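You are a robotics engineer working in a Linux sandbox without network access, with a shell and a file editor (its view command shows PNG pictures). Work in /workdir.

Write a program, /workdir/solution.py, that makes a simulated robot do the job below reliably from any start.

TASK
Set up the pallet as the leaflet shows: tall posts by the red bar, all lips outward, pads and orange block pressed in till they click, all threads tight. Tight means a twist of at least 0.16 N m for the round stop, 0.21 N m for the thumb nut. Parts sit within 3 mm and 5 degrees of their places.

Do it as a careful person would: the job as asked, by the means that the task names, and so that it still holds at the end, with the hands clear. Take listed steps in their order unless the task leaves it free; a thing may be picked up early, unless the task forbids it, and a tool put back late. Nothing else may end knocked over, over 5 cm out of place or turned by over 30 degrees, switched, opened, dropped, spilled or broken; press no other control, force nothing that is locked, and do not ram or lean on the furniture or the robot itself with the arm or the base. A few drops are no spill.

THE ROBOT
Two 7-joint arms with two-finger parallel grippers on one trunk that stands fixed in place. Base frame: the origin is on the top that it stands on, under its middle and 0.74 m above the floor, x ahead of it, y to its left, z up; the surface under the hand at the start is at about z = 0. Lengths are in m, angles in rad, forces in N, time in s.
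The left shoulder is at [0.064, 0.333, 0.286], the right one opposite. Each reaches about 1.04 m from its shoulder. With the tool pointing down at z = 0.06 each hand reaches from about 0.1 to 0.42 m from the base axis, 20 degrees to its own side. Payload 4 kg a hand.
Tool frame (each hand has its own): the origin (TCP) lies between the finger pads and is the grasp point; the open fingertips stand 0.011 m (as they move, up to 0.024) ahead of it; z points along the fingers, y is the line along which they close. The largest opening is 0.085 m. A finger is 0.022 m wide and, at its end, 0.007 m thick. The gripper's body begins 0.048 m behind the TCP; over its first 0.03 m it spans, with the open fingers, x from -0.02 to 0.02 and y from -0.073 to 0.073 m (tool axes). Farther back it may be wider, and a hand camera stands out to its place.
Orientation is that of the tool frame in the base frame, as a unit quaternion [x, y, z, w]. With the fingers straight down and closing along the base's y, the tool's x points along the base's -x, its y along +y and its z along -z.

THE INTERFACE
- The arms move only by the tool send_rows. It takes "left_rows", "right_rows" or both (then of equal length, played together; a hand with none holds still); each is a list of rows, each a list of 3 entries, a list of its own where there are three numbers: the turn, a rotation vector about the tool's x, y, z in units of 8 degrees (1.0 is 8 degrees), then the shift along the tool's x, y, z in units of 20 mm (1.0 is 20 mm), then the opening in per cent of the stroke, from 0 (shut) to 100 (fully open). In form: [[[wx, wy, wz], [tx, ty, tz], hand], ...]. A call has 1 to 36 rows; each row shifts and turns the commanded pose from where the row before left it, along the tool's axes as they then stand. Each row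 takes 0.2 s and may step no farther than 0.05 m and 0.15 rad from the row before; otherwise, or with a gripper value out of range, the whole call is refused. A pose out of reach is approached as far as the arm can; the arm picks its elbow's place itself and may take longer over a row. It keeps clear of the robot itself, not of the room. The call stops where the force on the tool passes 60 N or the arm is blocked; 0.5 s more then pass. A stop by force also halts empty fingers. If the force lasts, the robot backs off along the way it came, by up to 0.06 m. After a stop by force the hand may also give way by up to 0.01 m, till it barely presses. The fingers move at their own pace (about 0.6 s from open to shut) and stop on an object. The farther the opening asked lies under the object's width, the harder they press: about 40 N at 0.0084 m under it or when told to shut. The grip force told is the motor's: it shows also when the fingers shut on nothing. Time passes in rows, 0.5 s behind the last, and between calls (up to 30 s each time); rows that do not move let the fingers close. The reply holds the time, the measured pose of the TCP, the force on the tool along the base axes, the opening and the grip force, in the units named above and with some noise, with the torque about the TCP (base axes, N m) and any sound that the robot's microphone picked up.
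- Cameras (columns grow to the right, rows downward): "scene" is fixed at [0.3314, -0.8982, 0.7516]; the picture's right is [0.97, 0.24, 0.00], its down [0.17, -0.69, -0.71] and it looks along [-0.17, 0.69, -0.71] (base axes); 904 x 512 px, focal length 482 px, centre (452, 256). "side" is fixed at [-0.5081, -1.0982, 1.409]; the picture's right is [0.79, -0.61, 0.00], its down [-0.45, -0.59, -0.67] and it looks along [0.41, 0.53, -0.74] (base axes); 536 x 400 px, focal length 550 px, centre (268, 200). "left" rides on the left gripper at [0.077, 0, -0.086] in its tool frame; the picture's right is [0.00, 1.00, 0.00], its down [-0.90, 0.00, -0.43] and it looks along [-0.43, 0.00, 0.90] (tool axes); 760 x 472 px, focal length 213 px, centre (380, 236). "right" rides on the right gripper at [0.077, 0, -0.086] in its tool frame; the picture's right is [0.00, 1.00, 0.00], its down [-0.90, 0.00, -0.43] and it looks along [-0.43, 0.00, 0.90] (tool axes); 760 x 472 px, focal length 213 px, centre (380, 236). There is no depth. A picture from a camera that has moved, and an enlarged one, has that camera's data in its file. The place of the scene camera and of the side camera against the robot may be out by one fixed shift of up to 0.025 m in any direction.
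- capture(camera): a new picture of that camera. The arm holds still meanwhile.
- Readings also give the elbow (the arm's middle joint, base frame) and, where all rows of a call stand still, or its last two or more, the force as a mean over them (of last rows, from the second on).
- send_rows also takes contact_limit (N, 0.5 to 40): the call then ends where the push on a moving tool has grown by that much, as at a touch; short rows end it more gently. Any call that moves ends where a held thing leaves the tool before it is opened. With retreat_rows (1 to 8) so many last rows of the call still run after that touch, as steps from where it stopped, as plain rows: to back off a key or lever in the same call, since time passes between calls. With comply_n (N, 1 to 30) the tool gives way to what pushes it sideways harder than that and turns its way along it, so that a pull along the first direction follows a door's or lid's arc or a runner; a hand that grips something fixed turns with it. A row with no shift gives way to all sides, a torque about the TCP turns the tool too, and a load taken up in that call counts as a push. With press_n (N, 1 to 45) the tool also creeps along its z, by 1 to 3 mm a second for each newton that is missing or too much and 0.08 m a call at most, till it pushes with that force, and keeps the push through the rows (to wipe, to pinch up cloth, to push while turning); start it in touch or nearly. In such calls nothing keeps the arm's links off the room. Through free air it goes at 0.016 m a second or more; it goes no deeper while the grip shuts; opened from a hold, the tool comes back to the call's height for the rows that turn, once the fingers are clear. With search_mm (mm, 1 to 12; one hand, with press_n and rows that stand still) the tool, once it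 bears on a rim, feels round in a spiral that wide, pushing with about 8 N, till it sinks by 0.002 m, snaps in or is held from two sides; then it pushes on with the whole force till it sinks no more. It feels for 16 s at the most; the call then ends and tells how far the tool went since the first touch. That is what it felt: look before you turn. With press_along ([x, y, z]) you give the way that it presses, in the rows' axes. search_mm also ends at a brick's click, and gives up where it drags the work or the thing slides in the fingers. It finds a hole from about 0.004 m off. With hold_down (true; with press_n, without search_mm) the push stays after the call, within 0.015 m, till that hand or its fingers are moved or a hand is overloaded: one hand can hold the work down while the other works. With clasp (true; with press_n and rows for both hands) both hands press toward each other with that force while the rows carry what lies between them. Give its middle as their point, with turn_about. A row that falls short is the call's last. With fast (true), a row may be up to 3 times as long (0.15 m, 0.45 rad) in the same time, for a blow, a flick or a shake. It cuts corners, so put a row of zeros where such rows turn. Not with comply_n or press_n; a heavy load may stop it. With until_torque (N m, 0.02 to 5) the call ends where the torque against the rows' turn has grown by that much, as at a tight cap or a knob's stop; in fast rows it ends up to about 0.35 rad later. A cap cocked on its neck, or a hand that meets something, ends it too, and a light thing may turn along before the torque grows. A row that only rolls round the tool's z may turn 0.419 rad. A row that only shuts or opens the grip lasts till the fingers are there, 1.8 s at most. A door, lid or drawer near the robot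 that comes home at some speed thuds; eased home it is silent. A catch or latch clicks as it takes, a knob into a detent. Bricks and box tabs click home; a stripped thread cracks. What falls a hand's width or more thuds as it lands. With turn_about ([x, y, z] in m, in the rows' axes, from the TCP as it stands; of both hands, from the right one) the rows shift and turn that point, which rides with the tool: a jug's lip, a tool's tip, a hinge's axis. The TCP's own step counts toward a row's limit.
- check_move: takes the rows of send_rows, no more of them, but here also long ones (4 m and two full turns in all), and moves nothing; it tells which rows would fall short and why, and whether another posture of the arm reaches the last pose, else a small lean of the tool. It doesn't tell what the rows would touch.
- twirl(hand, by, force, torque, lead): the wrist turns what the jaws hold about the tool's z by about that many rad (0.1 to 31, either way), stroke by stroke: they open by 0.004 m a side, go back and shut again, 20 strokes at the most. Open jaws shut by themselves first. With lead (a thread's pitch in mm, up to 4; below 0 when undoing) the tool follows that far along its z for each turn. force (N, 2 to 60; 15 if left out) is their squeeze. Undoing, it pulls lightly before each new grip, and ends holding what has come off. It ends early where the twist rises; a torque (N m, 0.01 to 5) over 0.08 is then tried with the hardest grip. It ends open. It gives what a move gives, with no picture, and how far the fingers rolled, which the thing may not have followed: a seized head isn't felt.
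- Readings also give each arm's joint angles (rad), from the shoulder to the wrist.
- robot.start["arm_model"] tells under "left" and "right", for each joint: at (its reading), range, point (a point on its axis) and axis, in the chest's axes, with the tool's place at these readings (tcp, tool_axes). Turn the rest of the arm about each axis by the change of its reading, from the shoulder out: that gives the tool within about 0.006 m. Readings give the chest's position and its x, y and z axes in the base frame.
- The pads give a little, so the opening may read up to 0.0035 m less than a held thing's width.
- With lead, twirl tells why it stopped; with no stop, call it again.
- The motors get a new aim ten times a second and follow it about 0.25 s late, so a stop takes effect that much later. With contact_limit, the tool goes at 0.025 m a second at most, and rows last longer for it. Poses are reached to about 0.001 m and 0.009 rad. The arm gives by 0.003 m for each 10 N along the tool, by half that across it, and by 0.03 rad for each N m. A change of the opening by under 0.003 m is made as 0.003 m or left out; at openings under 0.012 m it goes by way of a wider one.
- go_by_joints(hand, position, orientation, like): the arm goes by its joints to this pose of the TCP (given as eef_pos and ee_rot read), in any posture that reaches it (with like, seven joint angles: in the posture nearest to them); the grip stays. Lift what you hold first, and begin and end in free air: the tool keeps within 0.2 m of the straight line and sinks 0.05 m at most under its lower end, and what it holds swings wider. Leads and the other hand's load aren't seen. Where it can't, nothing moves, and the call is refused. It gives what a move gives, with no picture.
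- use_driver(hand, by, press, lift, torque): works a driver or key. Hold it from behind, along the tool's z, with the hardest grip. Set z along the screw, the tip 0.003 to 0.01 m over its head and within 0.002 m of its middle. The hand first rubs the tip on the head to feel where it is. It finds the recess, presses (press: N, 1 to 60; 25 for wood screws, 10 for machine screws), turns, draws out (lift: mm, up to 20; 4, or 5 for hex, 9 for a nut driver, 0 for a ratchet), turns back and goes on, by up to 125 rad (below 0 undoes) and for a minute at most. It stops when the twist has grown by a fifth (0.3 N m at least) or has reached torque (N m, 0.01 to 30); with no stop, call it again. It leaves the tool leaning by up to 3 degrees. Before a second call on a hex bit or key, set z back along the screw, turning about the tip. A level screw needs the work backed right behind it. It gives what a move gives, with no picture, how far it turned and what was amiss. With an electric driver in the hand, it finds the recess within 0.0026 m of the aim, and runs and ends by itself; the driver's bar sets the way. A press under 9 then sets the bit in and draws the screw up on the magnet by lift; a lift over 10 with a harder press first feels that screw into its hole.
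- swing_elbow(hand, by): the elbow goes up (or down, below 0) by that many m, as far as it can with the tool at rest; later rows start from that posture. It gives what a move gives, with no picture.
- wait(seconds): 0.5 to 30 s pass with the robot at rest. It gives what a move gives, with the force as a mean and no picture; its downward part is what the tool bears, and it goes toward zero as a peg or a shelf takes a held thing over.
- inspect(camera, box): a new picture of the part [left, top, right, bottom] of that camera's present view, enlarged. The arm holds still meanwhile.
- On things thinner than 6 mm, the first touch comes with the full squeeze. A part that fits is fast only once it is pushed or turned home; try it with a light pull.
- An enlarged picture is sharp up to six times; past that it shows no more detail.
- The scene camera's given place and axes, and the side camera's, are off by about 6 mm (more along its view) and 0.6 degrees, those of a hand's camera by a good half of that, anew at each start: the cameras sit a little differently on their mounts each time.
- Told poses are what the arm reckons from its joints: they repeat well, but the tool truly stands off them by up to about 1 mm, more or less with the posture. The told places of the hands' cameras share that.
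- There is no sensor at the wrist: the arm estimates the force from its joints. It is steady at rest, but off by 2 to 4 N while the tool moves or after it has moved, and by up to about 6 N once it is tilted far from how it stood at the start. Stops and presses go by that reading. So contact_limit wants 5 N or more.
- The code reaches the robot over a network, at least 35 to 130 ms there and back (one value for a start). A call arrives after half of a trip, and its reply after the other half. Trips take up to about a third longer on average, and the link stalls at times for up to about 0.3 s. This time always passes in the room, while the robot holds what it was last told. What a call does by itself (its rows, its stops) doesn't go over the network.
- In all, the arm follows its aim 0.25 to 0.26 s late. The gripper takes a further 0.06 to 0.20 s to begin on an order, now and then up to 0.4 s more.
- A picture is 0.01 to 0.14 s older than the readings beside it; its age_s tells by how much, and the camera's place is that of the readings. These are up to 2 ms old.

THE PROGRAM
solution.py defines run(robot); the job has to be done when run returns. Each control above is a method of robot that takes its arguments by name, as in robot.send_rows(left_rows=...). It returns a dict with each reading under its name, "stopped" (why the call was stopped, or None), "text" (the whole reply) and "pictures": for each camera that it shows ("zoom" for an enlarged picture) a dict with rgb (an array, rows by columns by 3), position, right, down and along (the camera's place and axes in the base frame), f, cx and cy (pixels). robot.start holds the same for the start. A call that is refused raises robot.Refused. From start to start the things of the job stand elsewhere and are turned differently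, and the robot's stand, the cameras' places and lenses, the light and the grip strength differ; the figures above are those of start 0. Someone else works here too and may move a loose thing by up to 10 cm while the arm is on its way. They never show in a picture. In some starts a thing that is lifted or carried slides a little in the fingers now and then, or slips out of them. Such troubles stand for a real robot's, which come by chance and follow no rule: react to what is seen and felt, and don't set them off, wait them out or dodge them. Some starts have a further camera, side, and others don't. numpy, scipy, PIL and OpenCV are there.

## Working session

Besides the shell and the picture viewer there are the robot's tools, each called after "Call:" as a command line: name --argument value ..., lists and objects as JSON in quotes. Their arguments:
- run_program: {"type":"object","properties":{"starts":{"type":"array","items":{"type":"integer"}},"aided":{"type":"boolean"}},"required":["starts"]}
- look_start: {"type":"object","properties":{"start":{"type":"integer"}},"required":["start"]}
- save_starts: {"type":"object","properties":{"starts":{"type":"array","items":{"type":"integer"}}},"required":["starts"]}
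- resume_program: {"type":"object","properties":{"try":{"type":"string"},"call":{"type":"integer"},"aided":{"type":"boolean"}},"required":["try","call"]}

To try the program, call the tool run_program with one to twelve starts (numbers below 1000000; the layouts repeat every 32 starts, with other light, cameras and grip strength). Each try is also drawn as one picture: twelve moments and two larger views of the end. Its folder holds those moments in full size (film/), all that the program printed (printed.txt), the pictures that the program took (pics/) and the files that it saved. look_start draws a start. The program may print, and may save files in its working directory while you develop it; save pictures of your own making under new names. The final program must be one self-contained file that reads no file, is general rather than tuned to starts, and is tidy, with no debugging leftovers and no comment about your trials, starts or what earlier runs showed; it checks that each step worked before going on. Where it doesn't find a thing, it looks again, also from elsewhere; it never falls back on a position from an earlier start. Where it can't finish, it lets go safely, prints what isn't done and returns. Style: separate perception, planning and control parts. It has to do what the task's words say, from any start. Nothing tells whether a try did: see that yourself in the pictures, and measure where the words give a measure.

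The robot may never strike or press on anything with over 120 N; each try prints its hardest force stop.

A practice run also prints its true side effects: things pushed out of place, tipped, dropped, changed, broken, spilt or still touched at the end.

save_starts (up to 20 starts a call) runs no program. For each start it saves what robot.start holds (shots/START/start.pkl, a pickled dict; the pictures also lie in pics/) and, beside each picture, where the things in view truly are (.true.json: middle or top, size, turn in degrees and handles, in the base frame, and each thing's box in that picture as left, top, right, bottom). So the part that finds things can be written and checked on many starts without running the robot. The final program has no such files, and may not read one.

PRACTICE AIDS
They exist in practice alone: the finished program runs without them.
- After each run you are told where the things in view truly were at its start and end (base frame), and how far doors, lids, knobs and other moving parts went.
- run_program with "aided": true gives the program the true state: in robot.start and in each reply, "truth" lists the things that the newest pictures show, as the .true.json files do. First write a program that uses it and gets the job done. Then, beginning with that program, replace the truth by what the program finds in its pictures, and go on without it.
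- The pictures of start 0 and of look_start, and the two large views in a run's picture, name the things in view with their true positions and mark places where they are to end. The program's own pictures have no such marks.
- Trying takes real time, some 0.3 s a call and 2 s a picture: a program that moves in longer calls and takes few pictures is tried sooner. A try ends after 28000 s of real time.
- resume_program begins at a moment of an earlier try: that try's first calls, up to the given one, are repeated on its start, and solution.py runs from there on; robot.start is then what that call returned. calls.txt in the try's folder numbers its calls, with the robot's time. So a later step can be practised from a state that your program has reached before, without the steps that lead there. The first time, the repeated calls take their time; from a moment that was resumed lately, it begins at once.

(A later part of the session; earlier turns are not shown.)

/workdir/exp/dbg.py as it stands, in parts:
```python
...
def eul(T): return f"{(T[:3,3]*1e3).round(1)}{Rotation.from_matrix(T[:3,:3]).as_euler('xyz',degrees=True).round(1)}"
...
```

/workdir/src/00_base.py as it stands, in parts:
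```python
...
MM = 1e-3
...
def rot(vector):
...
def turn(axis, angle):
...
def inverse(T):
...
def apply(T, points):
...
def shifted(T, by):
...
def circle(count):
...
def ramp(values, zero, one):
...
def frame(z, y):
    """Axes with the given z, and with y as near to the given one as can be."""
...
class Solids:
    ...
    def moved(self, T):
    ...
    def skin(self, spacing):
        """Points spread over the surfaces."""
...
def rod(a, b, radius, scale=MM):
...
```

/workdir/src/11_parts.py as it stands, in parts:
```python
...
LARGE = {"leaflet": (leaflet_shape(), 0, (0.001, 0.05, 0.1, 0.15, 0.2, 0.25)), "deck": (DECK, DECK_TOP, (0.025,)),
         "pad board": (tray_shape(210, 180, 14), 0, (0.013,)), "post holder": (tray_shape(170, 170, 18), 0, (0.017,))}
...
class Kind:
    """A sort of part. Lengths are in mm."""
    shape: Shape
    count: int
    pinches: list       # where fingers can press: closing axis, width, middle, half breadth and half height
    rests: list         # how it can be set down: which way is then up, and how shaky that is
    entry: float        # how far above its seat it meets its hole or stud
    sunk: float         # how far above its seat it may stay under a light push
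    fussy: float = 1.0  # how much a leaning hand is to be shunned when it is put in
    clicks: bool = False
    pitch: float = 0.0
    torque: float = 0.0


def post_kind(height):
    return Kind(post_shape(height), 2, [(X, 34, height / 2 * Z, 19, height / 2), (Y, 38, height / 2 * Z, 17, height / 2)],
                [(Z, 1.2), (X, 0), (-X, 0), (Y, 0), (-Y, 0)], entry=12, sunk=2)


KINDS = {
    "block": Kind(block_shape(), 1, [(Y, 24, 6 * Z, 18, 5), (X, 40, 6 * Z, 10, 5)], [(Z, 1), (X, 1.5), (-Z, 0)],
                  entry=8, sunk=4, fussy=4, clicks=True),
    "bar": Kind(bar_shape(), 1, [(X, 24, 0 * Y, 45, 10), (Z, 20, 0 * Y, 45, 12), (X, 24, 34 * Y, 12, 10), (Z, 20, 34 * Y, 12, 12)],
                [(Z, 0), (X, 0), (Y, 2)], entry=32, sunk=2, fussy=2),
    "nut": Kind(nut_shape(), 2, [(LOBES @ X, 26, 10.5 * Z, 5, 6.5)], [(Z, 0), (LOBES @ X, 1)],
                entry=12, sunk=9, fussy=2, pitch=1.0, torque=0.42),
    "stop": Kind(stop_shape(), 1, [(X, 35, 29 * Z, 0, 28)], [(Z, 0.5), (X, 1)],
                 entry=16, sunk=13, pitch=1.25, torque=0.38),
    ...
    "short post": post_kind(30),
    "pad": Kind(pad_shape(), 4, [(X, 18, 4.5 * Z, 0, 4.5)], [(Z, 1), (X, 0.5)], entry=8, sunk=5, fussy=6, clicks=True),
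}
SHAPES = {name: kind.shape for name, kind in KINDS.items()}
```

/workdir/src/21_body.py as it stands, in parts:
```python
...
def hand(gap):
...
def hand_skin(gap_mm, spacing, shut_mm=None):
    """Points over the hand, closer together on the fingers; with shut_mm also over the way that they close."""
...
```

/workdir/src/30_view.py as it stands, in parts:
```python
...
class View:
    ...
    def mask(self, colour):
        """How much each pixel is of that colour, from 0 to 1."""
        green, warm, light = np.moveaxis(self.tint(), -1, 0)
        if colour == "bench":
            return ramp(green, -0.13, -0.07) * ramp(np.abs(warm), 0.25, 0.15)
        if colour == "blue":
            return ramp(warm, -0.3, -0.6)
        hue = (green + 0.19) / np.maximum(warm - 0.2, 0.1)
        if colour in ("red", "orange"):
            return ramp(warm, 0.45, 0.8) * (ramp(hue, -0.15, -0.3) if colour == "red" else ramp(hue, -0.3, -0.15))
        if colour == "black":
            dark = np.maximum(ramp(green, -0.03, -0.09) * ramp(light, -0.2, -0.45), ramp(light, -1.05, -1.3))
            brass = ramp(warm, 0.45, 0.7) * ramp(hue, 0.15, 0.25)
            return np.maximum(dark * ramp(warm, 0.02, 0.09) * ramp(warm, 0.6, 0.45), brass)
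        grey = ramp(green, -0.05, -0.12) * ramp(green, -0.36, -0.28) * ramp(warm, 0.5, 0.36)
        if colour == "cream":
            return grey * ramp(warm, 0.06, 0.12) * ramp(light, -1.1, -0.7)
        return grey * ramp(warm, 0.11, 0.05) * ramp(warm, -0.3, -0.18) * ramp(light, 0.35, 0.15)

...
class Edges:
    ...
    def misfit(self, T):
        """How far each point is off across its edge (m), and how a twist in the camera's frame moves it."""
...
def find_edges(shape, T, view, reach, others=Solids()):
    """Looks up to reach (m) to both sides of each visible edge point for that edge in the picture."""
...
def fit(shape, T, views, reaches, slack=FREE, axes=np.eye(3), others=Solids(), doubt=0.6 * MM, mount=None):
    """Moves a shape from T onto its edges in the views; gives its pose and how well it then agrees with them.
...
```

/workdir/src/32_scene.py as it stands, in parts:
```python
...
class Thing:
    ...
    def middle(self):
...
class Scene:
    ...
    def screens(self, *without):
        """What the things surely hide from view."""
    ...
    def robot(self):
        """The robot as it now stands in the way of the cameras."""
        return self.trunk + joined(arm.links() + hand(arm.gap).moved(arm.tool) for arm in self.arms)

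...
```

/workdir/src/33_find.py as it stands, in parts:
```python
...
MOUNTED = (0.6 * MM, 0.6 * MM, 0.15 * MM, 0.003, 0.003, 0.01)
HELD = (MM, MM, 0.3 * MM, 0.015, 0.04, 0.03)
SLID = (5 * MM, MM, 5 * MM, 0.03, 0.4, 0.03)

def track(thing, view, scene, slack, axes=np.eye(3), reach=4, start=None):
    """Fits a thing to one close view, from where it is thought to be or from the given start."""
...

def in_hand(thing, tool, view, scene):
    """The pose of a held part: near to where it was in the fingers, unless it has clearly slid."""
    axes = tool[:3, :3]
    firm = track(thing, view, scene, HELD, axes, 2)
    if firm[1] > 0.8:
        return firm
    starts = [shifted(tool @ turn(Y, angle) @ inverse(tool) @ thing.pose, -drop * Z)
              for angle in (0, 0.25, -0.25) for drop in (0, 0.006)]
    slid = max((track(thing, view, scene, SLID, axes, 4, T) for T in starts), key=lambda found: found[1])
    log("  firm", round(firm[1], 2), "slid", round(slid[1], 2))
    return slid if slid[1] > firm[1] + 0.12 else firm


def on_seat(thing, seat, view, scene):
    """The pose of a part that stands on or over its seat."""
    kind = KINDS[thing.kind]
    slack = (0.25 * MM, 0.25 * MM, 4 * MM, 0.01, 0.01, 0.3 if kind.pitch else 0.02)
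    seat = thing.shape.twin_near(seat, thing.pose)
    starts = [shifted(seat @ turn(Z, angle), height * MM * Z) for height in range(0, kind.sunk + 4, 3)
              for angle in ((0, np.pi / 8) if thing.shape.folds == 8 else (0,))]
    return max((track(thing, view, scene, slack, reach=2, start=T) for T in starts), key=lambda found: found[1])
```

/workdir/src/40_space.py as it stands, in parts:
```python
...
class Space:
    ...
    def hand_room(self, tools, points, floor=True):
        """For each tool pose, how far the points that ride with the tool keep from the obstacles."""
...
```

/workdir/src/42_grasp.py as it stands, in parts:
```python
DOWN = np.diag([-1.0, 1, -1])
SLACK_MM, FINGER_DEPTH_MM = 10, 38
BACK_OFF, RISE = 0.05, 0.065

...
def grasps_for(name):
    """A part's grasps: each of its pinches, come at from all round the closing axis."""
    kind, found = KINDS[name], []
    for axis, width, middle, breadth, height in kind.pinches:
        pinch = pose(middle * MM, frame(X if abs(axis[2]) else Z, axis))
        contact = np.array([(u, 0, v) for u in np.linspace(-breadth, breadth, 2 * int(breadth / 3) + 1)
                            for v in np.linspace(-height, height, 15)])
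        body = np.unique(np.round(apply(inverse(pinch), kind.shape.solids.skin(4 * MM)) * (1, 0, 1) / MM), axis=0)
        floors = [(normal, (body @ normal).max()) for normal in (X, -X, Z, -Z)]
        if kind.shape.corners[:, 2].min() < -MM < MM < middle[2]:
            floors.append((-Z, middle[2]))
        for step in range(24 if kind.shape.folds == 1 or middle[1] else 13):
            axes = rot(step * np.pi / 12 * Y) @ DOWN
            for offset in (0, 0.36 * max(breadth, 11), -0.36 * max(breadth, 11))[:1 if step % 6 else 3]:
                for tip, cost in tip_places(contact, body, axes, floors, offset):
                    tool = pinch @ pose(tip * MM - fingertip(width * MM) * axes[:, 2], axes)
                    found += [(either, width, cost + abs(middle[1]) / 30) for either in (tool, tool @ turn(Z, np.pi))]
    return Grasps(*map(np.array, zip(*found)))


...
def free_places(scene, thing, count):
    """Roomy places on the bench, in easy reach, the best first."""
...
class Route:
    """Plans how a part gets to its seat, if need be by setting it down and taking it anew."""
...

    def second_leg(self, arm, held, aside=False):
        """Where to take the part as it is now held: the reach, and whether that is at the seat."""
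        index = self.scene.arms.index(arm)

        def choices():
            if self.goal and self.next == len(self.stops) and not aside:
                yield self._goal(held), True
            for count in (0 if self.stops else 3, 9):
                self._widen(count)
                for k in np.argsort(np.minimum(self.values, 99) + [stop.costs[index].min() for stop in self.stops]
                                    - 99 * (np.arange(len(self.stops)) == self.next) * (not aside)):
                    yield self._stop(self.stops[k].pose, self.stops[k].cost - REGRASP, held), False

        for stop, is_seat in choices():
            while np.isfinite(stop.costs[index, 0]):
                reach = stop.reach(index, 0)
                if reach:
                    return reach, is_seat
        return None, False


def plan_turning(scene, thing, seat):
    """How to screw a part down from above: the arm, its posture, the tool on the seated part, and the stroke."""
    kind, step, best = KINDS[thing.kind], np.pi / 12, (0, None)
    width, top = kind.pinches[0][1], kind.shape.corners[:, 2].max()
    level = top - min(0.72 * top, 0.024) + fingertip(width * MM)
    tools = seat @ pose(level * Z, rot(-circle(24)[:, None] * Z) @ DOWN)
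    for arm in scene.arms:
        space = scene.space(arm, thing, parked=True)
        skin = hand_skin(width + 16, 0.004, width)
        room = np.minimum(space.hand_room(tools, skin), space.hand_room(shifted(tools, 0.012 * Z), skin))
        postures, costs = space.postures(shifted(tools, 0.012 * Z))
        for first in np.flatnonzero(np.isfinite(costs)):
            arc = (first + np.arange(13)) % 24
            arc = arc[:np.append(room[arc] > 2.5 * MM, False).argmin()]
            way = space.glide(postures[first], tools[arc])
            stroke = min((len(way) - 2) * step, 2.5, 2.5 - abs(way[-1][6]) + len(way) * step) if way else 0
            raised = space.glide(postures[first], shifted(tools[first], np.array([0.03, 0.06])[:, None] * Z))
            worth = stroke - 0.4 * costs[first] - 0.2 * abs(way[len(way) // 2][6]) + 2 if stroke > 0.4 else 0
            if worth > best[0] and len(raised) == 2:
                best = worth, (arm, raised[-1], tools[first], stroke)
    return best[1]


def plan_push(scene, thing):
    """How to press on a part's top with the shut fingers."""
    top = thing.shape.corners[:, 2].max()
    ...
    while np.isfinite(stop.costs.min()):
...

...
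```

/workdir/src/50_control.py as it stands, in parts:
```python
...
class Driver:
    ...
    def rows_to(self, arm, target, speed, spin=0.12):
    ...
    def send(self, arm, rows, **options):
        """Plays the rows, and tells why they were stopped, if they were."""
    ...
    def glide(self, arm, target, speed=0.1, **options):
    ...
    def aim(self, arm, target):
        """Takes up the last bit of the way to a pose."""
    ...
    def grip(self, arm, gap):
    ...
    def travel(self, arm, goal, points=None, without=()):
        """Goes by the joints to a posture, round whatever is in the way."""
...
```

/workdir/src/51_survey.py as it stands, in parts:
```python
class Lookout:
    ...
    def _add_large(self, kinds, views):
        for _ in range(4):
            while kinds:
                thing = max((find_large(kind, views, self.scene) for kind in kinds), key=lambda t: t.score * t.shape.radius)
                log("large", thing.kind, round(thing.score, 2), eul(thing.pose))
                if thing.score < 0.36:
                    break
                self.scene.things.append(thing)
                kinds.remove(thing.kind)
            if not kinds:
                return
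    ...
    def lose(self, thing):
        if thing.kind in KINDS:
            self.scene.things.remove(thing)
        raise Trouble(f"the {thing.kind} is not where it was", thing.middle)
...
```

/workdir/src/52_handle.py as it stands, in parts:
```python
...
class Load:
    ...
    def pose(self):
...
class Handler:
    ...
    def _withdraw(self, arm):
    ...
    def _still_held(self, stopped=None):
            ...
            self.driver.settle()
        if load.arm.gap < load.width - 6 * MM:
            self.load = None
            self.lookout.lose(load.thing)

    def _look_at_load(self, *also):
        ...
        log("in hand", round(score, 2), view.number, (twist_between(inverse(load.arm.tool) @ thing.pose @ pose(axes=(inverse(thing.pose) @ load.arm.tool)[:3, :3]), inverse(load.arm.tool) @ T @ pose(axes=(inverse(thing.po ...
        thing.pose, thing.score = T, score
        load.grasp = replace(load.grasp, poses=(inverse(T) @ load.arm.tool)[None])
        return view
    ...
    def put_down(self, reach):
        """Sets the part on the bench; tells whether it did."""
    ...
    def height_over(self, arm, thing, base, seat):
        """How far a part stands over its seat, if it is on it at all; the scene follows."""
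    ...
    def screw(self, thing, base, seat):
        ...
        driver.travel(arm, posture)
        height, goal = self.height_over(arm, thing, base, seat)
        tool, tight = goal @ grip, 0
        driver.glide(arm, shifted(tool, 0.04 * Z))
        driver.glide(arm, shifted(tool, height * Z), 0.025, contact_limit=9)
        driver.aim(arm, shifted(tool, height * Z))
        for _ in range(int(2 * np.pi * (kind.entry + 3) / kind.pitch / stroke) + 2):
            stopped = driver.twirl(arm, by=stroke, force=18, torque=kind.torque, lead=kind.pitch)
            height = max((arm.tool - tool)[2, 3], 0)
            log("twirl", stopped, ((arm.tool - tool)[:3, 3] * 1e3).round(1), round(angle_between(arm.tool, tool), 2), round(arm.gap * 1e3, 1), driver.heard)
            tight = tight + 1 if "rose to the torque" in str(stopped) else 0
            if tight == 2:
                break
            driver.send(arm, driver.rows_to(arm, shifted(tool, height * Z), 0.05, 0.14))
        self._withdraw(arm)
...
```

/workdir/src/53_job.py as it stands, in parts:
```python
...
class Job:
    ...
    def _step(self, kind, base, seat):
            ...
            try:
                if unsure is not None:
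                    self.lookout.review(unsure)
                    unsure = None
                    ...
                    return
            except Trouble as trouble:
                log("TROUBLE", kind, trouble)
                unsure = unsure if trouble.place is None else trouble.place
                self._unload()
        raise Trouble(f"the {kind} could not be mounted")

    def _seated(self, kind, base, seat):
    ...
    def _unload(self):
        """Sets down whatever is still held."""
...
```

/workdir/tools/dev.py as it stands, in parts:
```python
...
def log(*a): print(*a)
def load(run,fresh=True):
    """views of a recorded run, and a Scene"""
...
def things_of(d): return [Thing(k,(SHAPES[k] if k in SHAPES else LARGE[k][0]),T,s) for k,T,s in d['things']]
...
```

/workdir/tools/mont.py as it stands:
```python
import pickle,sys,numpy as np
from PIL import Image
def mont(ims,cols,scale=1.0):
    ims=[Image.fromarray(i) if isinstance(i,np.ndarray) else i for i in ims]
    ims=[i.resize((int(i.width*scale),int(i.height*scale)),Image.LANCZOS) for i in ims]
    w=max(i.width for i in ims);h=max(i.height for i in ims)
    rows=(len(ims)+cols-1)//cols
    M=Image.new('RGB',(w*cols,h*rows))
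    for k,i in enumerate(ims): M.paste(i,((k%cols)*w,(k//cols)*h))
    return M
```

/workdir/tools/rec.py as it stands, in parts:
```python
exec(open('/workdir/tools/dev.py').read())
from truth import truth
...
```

View /workdir/view/v.png

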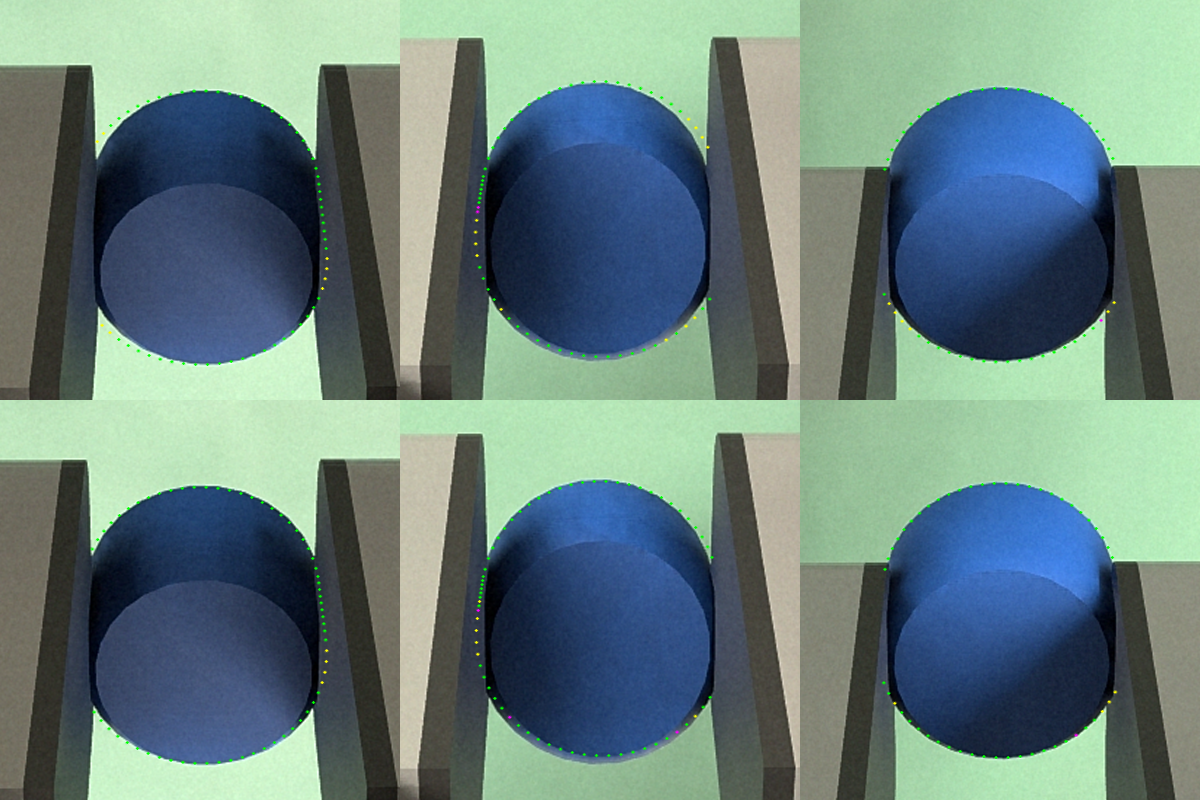

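```bash
cd /workdir && export PYTHONPATH=$PYTHONPATH:tools OMP_NUM_THREADS=1; python3 tools/lg.py 014_start1 480 1680 -a -t | grep "twirl None\|=====" | awk '/=====/{printf "\n%s ", $0; next}{printf "%s%s,%s ", $4,$5,$6}' | cut -c1-520; echo; cat > /tmp/d3.py <<'E'
exec(open('/workdir/tools/dev.py').read())
import re,collections
# residuals by model edge, from multi-view fits of the loose parts
acc=collections.defaultdict(list)
for run in ('014_start1','014_start12'):
    views,sc,d=load(run,False); sc.things=[t for t in things_of(d) if t.kind in LARGE]
    for l in open(f'runs/{run}/log.txt'):
        m=re.search(r'found (.*) (0\.\d+) \[(.*)\]\[(.*)\] \[(.*)\]',l)
        if not m or float(m[2])<0.83: continue
        k=m[1]; sh=SHAPES[k]; T=pose(np.array(m[3].split(),float)*MM,Rotation.from_euler('xyz',np.array(m[4].split(),float),degrees=True).as_matrix())
        for n in map(int,m[5].split(',')):
            v=views[n]; T1,s=fit(sh,T,[v],(1.5,1,.7,.6),(.002,.002,.0003,.003,.003,.02),others=sc.screens(),doubt=.15*MM)
            e=find_edges(sh,T1,v,0.9*MM,sc.screens()); off=e.misfit(T1)[0]
            for p,o,w,ol in zip(e.points/MM,off/MM,e.weights,e.outline):
                if sh.folds in(0,8): key=(round(np.hypot(*p[:2])*(1 if sh.folds==0 else .5))*(1 if sh.folds==0 else 2),round(p[2]) if abs(p[2]-round(p[2]))<.01 or abs(p[2]-57.7)<.01 else 'side')
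                else: key=(round(abs(p[0])) if abs(abs(p[0])-round(abs(p[0])))<.01 else '*',round(p[1] if sh.folds==1 else abs(p[1])) if abs(p[1]-round(p[1]))<.01 else '*',round(p[2]) if abs(p[2]*2-round(p[2]*2))<.01 else '*')
                if w>.1: acc[k,key,bool(ol)].append(o)
for k in SHAPES:
    print(k,'; '.join(f"{key}{'' if ol else 'i'} {np.median(v):.2f}".replace("'",'').replace(', ',',') for (kk,key,ol),v in sorted(acc.items(),key=str) if kk==k and len(v)>60))
E
python3 /tmp/d3.py
```

```text
[-1.80.4,5.4] [-1.30.8,5.3] [-2.20.3,5.9] [-0.70.5,5.3] [-0.60.6,4.8] [-0.70.7,4.5] [-1.30.6,3.7] [-1.50.6,3.6] [-1.20.7,3.7] [-2.20.6,3.7] [-1.40.6,4.1] [-1.30.9,3.2] [-1.81.1,3.6] [-1.70.5,3.3] [-2.0.7,3.2] [-0.80.6,3.1] [-0.61.5,3.5] [-2.3-0.4,3.5] 
825 ===== nut [-1.50.9,6.1] [-0.80.5,5.9] [-1.10.8,6.6] [-0.60.1,5.6] [-0.70.8,5.9] [-1.51.,5.8] [-0.60.8,6.] [-2.1.,6.2] [-1.70.6,6.] [-1.41.,5.7] [-1.60.8,6.2] [-1.90.8,5.7] [-1.30.8,6.2] [-2.0.7,6.4] [-1.30.9,6.4] [-1.70.7,6.4] [-1.71.,6.8] [-2.41.,6.9] [-2.31.,7.] [-2.41.2,7.4] [-2.0.2,8.2] [-1.70.9,8.7] [-2.71.,8.4] [-1.30.7,0.2] [-1.0.1,-0.3] [-0.60.6,-0.1] [-0.40.6,0.3] [-1.91.,0.1] [-2.10.8,0.4] [-2.50.8,0.1] 
1448 ===== stop [-2.30.9,5.4] [-0.81.,5.3] [-1.71.6,5.] [-2.31.,5.1] [-1.30.7,5.] [-1.11.6,5.3] [-2.71.2,5.2] [-2.1.,5.] [-1.50.7,5.1] [-1.10.9,5.] 
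1680 ===== tall post 

block (*,*,*) -0.22; (*,*,12) -0.08; (*,12,1) -0.20; (*,12,11) -0.29; (20,*,1) -0.13; (20,*,11) -0.32
bar (*,*,*) -0.03; (*,*,-10) -0.08; (*,*,10) -0.08; (12,*,-10)i 0.08; (12,*,-10) -0.16; (12,*,10)i -0.06; (12,*,10) -0.16
nut (12,17)i 0.03; (12,17) 0.01; (14,side) 0.05; (14,17) 0.04; (4,17) -0.10
stop (15,60) 0.02; (17,0)i -0.14; (17,0) 0.01; (17,58) 0.03; (18,side) 0.04
tall post (*,*,52) -0.19; (*,-19,0) -0.10; (*,-19,52)i -0.06; (*,-19,52) -0.06; (*,14,72) -0.06; (*,19,0) -0.04; (*,19,72)i 0.01; (*,19,72) -0.15; (*,9,52)i -0.24; (*,9,66) -0.18; (17,*,*) -0.23; (17,*,0) -0.07; (17,*,52)i 0.08; (17,*,52) -0.06; (17,-19,*)i -0.06; (17,-19,*) -0.13; (17,19,*)i -0.05; (17,19,*) -0.08; (17,9,*) -0.27
short post (*,*,30) -0.20; (*,-19,0) -0.06; (*,-19,30) -0.08; (*,19,0) -0.12; (*,19,50)i -0.15; (*,19,50) -0.14; (*,9,30)i -0.31; (*,9,44) -0.28; (17,*,*) -0.30; (17,*,0) -0.08; (17,*,30)i -0.05; (17,*,30) -0.07; (17,-19,*) -0.09; (17,19,*)i -0.24; (17,19,*) -0.11; (17,9,*) -0.26
pad (3,-8) -0.77; (4,side) -0.10; (4,-7) -0.47; (8,10) 0.11; (9,side) -0.05; (9,0) -0.03; (9,9) -0.05
```

```bash
cd /workdir && python3 tools/lg.py 014_start1 356 2700 -a | grep "in hand\|firm\|gripped\|press [92]" | sed 's/stopped in row.*//; s/in hand/ih/' | cut -c1-80 | paste - - | column -t -s$'\t' | cut -c1-150
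```

```text
bash: column: command not found
```

```bash
cd /workdir && python3 tools/lg.py 014_start1 356 2700 -a | grep "in hand\|gripped\|press [92]" | sed "s/stopped in row.*//; s/in hand //; s/{'search_mm': 4}/S/; s/{} off//" | awk '/gripped/{printf "\n%s %s %s %s:",$1,$3,$4,$5; next} /press/{printf " P%s %s %s %s %s;",$3,$4,$5,$6,$7; next} {printf " %s %s %s %s r%s;",$2,$4,$5,$6,$8}' | cut -c1-230
```

```text
371 block 24.2 [-0.4: 0.88 [-1.1 1.2 0.1 r19.4; 0.87 [0.6 0.5 0.2 r3.4; 0.82 [0.4 0.3 0.2 r6.1; P20 [0. 0. -0.4] [-1.36;
419 bar 24.2 [0.21: 0.93 [-0.1 0.4 0.2 r-3.2; 0.94 [-0.1 1.1 0.1 r4.9; 0.93 [-0. -0.3 0.2 r-2.5; P9 S off [0.5 0.1;
482 nut 27.7 [-0.16: 0.78 [0. -0.4 -0. r7.; 0.86 [-1.2 -0.8 -0. r10.; 0.86 [-0.1 0. 0.1 r-1.5; 0.91 [-0.3 -0.2 0. r3.1;
840 nut 27.7 [-0.49: 0.8 [-0.7 0.3 -0.1 r-3.2; 0.92 [-1. -1.3 -0.1 r-7.; 0.92 [-0. -0.1 -0.1 r-0.9; 0.93 [-0.2 0.3 -0. r1.;
1469 stop 34.3 [-0.1: 0.9 [2.5 -0.5 3.5 r67.3; 0.88 [-0.3 -0. -0.4 r-23.4; 0.84 [0. -0.1 0.1 r3.4; P9 S off [1.5 0.7;
1698 tall post 37.8:
2311 tall post 37.8: 0.9 [-0.5 0.4 0.2 r-4.6; 0.92 [-0. -1.2 0.1 r0.9; 0.93 [-0.7 0.1 -0. r-11.3;
2362 tall post 33.9: 0.8 [0.2 -0.5 0.3 r15.1; 0.88 [1.4 0.3 3.4 r26.; 0.77 [1. 0.2 0.4 r20.8; 0.85 [-0.9 -0.2 -0.5 r-22.3; P9 S off [-0.9 2.7;
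2431 short post 33.9: 0.93 [-0.4 0.1 -0.3 r9.7; 0.91 [-1.4 0.2 -0.1 r-7.6; 0.89 [0.7 0.1 0.1 r5.2;
2472 short post 37.8: 0.88 [0. 1.8 0.1 r1.8; 0.92 [0.8 -0. 5.4 r-9.2; 0.93 [-0.2 0.1 -0.1 r1.7; 0.91 [0.3 -0.1 -0. r2.3;
2524 pad 16.8 [0.07: 0.82 [-0.6 -1.1 -0. r0.6; 0.77 [-0.3 1.6 0. r-0.5; 0.79 [0.1 -0.1 0. r-1.7; 0.87 [0.4 0.1 0.1 r0.2; P20 [-0.1 0.3 0.1] [-1.22;
2581 pad 16.8 [-1.29: 0.82 [0. -0.4 0.1 r-0.4; 0.78 [-0.1 0.2 0. r0.2; 0.83 [-0.4 0.1 0.1 r-1.5; P20 [0.3 -0.5 0.6] [-1.17;
2618 pad 17.2 [0.72: 0.72 [-0.2 -0.7 -0. r20.3; 0.75 [0.2 -0. 0. r15.4; 0.84 [0.1 0.4 0. r17.5; P20 [0.7 -0.1 0.7] [-2.2;
2660 pad 16.8 [-0.87: 0.64 [0.5 -1.2 0.1 r15.4; 0.75 [1.2 0.8 0.1 r9.7; 0.82 [0.3 0.4 0. r6.5; P20 [0.2 -0.3 0.3] [-1.7;
```

```bash
cd /workdir && python3 - <<'E'
def sub(f,a,b,n=1):
    s=open(f).read(); assert a in s,(f,a); open(f,'w').write(s.replace(a,b) if n==0 else s.replace(a,b,n))
sub('src/32_scene.py',"hand(arm.gap).moved(arm.tool) for arm in self.arms)","hand(max(arm.gap - 3 * MM, 0)).moved(arm.tool) for arm in self.arms)")
sub('src/30_view.py','''            dark = np.maximum(ramp(green, -0.03, -0.09) * ramp(light, -0.2, -0.45), ramp(light, -1.05, -1.3))
            brass = ramp(warm, 0.45, 0.7) * ramp(hue, 0.15, 0.25)
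            return np.maximum(dark * ramp(warm, 0.02, 0.09) * ramp(warm, 0.6, 0.45), brass)''','''            dark = np.maximum(ramp(green, -0.03, -0.09) * ramp(light, -0.2, -0.45) * ramp(warm, 0.02, 0.09),
                              ramp(light, -1.05, -1.3) * ramp(warm, -0.15, -0.03))
            brass = ramp(warm, 0.45, 0.7) * ramp(hue, 0.15, 0.25)
            return np.maximum(dark * ramp(warm, 0.6, 0.45), brass)''')
s=open('src/33_find.py').read()
a=s.index('def in_hand'); b=s.index('def on_seat')
s=s[:a]+'''def in_hand(thing, tool, view, scene):
    """The pose of a held part: near to where it was in the fingers, unless it has slid down or swung."""
    firm, score = track(thing, view, scene, HELD, tool[:3, :3], 2)
    aside = abs((apply(firm, thing.shape.middle[None])[0] - thing.middle) @ tool[:3, 0])
    if score > 0.82 and aside < 1.2 * MM:
        return firm, score
    axes = frame(tool[:3, 1], Z)[:, [0, 2, 1]] * (-1, 1, 1)
    swings = [tool @ turn(Y, angle) @ inverse(tool) for angle in ((0,) if score > 0.6 else (0, 0.25, -0.25))]
    slid = max((track(thing, view, scene, SLID, axes, 3, shifted(swing @ thing.pose, -drop * MM * Z))
                for swing in swings for drop in (2, 6, 11)), key=lambda found: found[1])
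    log("  firm", round(score, 2), round(aside * 1e3, 1), "slid", round(slid[1], 2), ((slid[0] - thing.pose)[:3, 3] * 1e3).round(1))
    sank = (slid[0] - thing.pose)[2, 3] < 0 or score < 0.6
    return slid if sank and slid[1] > score + (0.08 if aside < 1.2 * MM else -0.02) else (firm, score)


'''+s[b:]
s=s.replace("HELD = (MM, MM, 0.3 * MM, 0.015, 0.04, 0.03)\nSLID = (5 * MM, MM, 5 * MM, 0.03, 0.4, 0.03)","HELD = (0.7 * MM, MM, 0.25 * MM, 0.015, 0.025, 0.03)\nSLID = (0.5 * MM, MM, 4 * MM, 0.02, 0.08, 0.03)")
open('src/33_find.py','w').write(s)

sub('src/11_parts.py',"closing axis, width, middle, half breadth and half height","closing axis, width, middle, half breadth, half height, cost")
sub('src/11_parts.py',"[(X, 34, height / 2 * Z, 19, height / 2), (Y, 38, height / 2 * Z, 17, height / 2)],","[(X, 34, height / 2 * Z, 19, height / 2, 0), (Y, 38, height / 2 * Z, 17, height / 2, 1)],")
sub('src/11_parts.py',"[(Y, 24, 6 * Z, 18, 5), (X, 40, 6 * Z, 10, 5)]","[(Y, 24, 6 * Z, 18, 5, 0), (X, 40, 6 * Z, 10, 5, 0.3)]")
sub('src/11_parts.py',"[(X, 24, 0 * Y, 45, 10), (Z, 20, 0 * Y, 45, 12), (X, 24, 34 * Y, 12, 10), (Z, 20, 34 * Y, 12, 12)],\n                [","[(X, 24, 0 * Y, 45, 10, 0), (Z, 20, 0 * Y, 45, 12, 0),\n                                 (X, 24, 34 * Y, 12, 10, 1.2), (Z, 20, 34 * Y, 12, 12, 1.2)],\n                [")
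sub('src/11_parts.py',"10.5 * Z, 5, 6.5)]","10.5 * Z, 5, 6.5, 0)]")
sub('src/11_parts.py',"29 * Z, 0, 28)]","29 * Z, 0, 28, 0)]")
sub('src/11_parts.py',"4.5 * Z, 0, 4.5)]","4.5 * Z, 0, 4.5, 0)]")
sub('src/42_grasp.py',"for axis, width, middle, breadth, height in kind.pinches:","for axis, width, middle, breadth, height, extra in kind.pinches:")
sub('src/42_grasp.py',"cost + abs(middle[1]) / 30)","cost + extra)")
sub('src/42_grasp.py',"level = top - min(0.72 * top, 0.024) + fingertip","level = top - min(0.68 * top, 0.022) + fingertip")
sub('src/42_grasp.py','''        room = np.minimum(space.hand_room(tools, skin), space.hand_room(shifted(tools, 0.012 * Z), skin))
        postures, costs = space.postures(shifted(tools, 0.012 * Z))''','''        room = np.min([space.hand_room(shifted(tools, height * Z), skin) for height in (0, 0.015, 0.035)], 0)
        postures, costs = space.postures(tools)''')
sub('src/42_grasp.py','''def plan_push(''','''def plan_dump(scene, arm, thing):
    """A posture with the hand straight down, well over a free place."""
    tools = pose(np.array(free_places(scene, thing, 5))[:, None] + DUMP_HEIGHT * Z, rot(circle(8)[:, None] * Z) @ DOWN).reshape(-1, 4, 4)
    space = scene.space(arm, thing, parked=True)
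    postures, costs = space.postures(tools)
    low = shifted(tools, (0.04 - DUMP_HEIGHT) * Z)
    costs += np.arange(len(tools)) / 16 + np.where(space.hand_room(low, hand_skin(85, 0.01), floor=False) > 0.01, 0, np.inf)
    return postures[costs.argmin()] if np.isfinite(costs.min()) else None


def plan_push(''')
sub('src/42_grasp.py',"BACK_OFF, RISE = 0.05, 0.065","BACK_OFF, RISE, DUMP_HEIGHT = 0.05, 0.065, 0.15")

sub('src/52_handle.py','''        if load.arm.gap < load.width - 6 * MM:
            self.load = None
            self.lookout.lose(load.thing)
''','''        if load.arm.gap < 2 * MM:
            self.load = None
            self.lookout.lose(load.thing)
        if abs(load.arm.gap + MM - load.width) > 5 * MM:
            self.dump()

    def dump(self):
        """Lowers a part that is held in an unknown way till it touches the bench, and leaves it there."""
        load, self.load = self.load, None
        driver, arm, thing = self.driver, load.arm, load.thing
        hanging = rod((0, 0, 0), (0, 0, 0.02 + 1.6 * thing.shape.radius), 0.7 * thing.shape.radius, 1).skin(0.01)
        posture = plan_dump(self.scene, arm, thing)
        try:
            driver.glide(arm, shifted(arm.tool, max(DUMP_HEIGHT - arm.tool[2, 3], 0) * Z))
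            if posture is not None:
                driver.travel(arm, posture, np.concatenate([hand_skin(round(arm.gap / MM), 0.012), hanging]), [thing])
                driver.glide(arm, shifted(arm.tool, (0.032 - arm.tool[2, 3]) * Z), 0.012, contact_limit=5)
        finally:
            log("dumped at", eul(arm.tool))
            driver.grip(arm, 0.06)
            thing.pose = pose(arm.tool[:3, 3])
            self._withdraw(arm)
            self.lookout.lose(thing)
''')
sub('src/52_handle.py','''        thing.pose, thing.score = T, score
''','''        if score < 0.45:
            self.dump()
        thing.pose = T
''')
sub('src/52_handle.py','''        height, goal = self.height_over(arm, thing, base, seat)
        tool, tight = goal @ grip, 0
        driver.glide(arm, shifted(tool, 0.04 * Z))
        driver.glide(arm, shifted(tool, height * Z), 0.025, contact_limit=9)
        driver.aim(arm, shifted(tool, height * Z))
''','''        _, goal = self.height_over(arm, thing, base, seat)
        tool, tight = goal @ grip, 0
        driver.glide(arm, shifted(tool, 0.04 * Z))
        driver.glide(arm, tool, 0.025, contact_limit=9)
        driver.aim(arm, tool)
''')
sub('src/52_handle.py','''            height = max((arm.tool - tool)[2, 3], 0)
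''','')
sub('src/52_handle.py','''            if tight == 2:
                break
            driver.send(arm, driver.rows_to(arm, shifted(tool, height * Z), 0.05, 0.14))''','''            if tight == 2 or arm.gap < 0.01:
                break
            driver.send(arm, driver.rows_to(arm, tool, 0.05, 0.14))''')
sub('src/51_survey.py','''        if thing.kind in KINDS:
            self.scene.things.remove(thing)''','''        if thing.kind in KINDS and thing in self.scene.things:
            self.scene.things.remove(thing)''')
sub('src/53_job.py','''            except Trouble as trouble:
                log("TROUBLE", kind, trouble)
                unsure = unsure if trouble.place is None else trouble.place
                self._unload()
''','''            except Trouble as trouble:
                log("TROUBLE", kind, trouble)
                unsure = unsure if trouble.place is None else trouble.place
''')
sub('src/53_job.py','''            try:
                if unsure is not None:''','''            try:
                self._unload()
                if unsure is not None:''')
sub('src/53_job.py','''        for _ in range(4):
            load = self.handler.load
            if load is None:
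                return
            reach, _ = Route(self.scene, load.thing, None).second_leg(load.arm, load.grasp, aside=True)
            if reach is None:
                break
            self.handler.put_down(reach)
''','''        while load := self.handler.load:
            reach, _ = Route(self.scene, load.thing, None).second_leg(load.arm, load.grasp)
            if reach is None:
                self.handler.dump()
            self.handler.put_down(reach)
''')
sub('src/42_grasp.py',"def second_leg(self, arm, held, aside=False):","def second_leg(self, arm, held):")
sub('src/42_grasp.py'," and not aside:",":")
sub('src/42_grasp.py'," * (not aside))",")")
E
python3 tools/build.py exp/dbg.py,exp/full.py
```

```text
2337 lines
```

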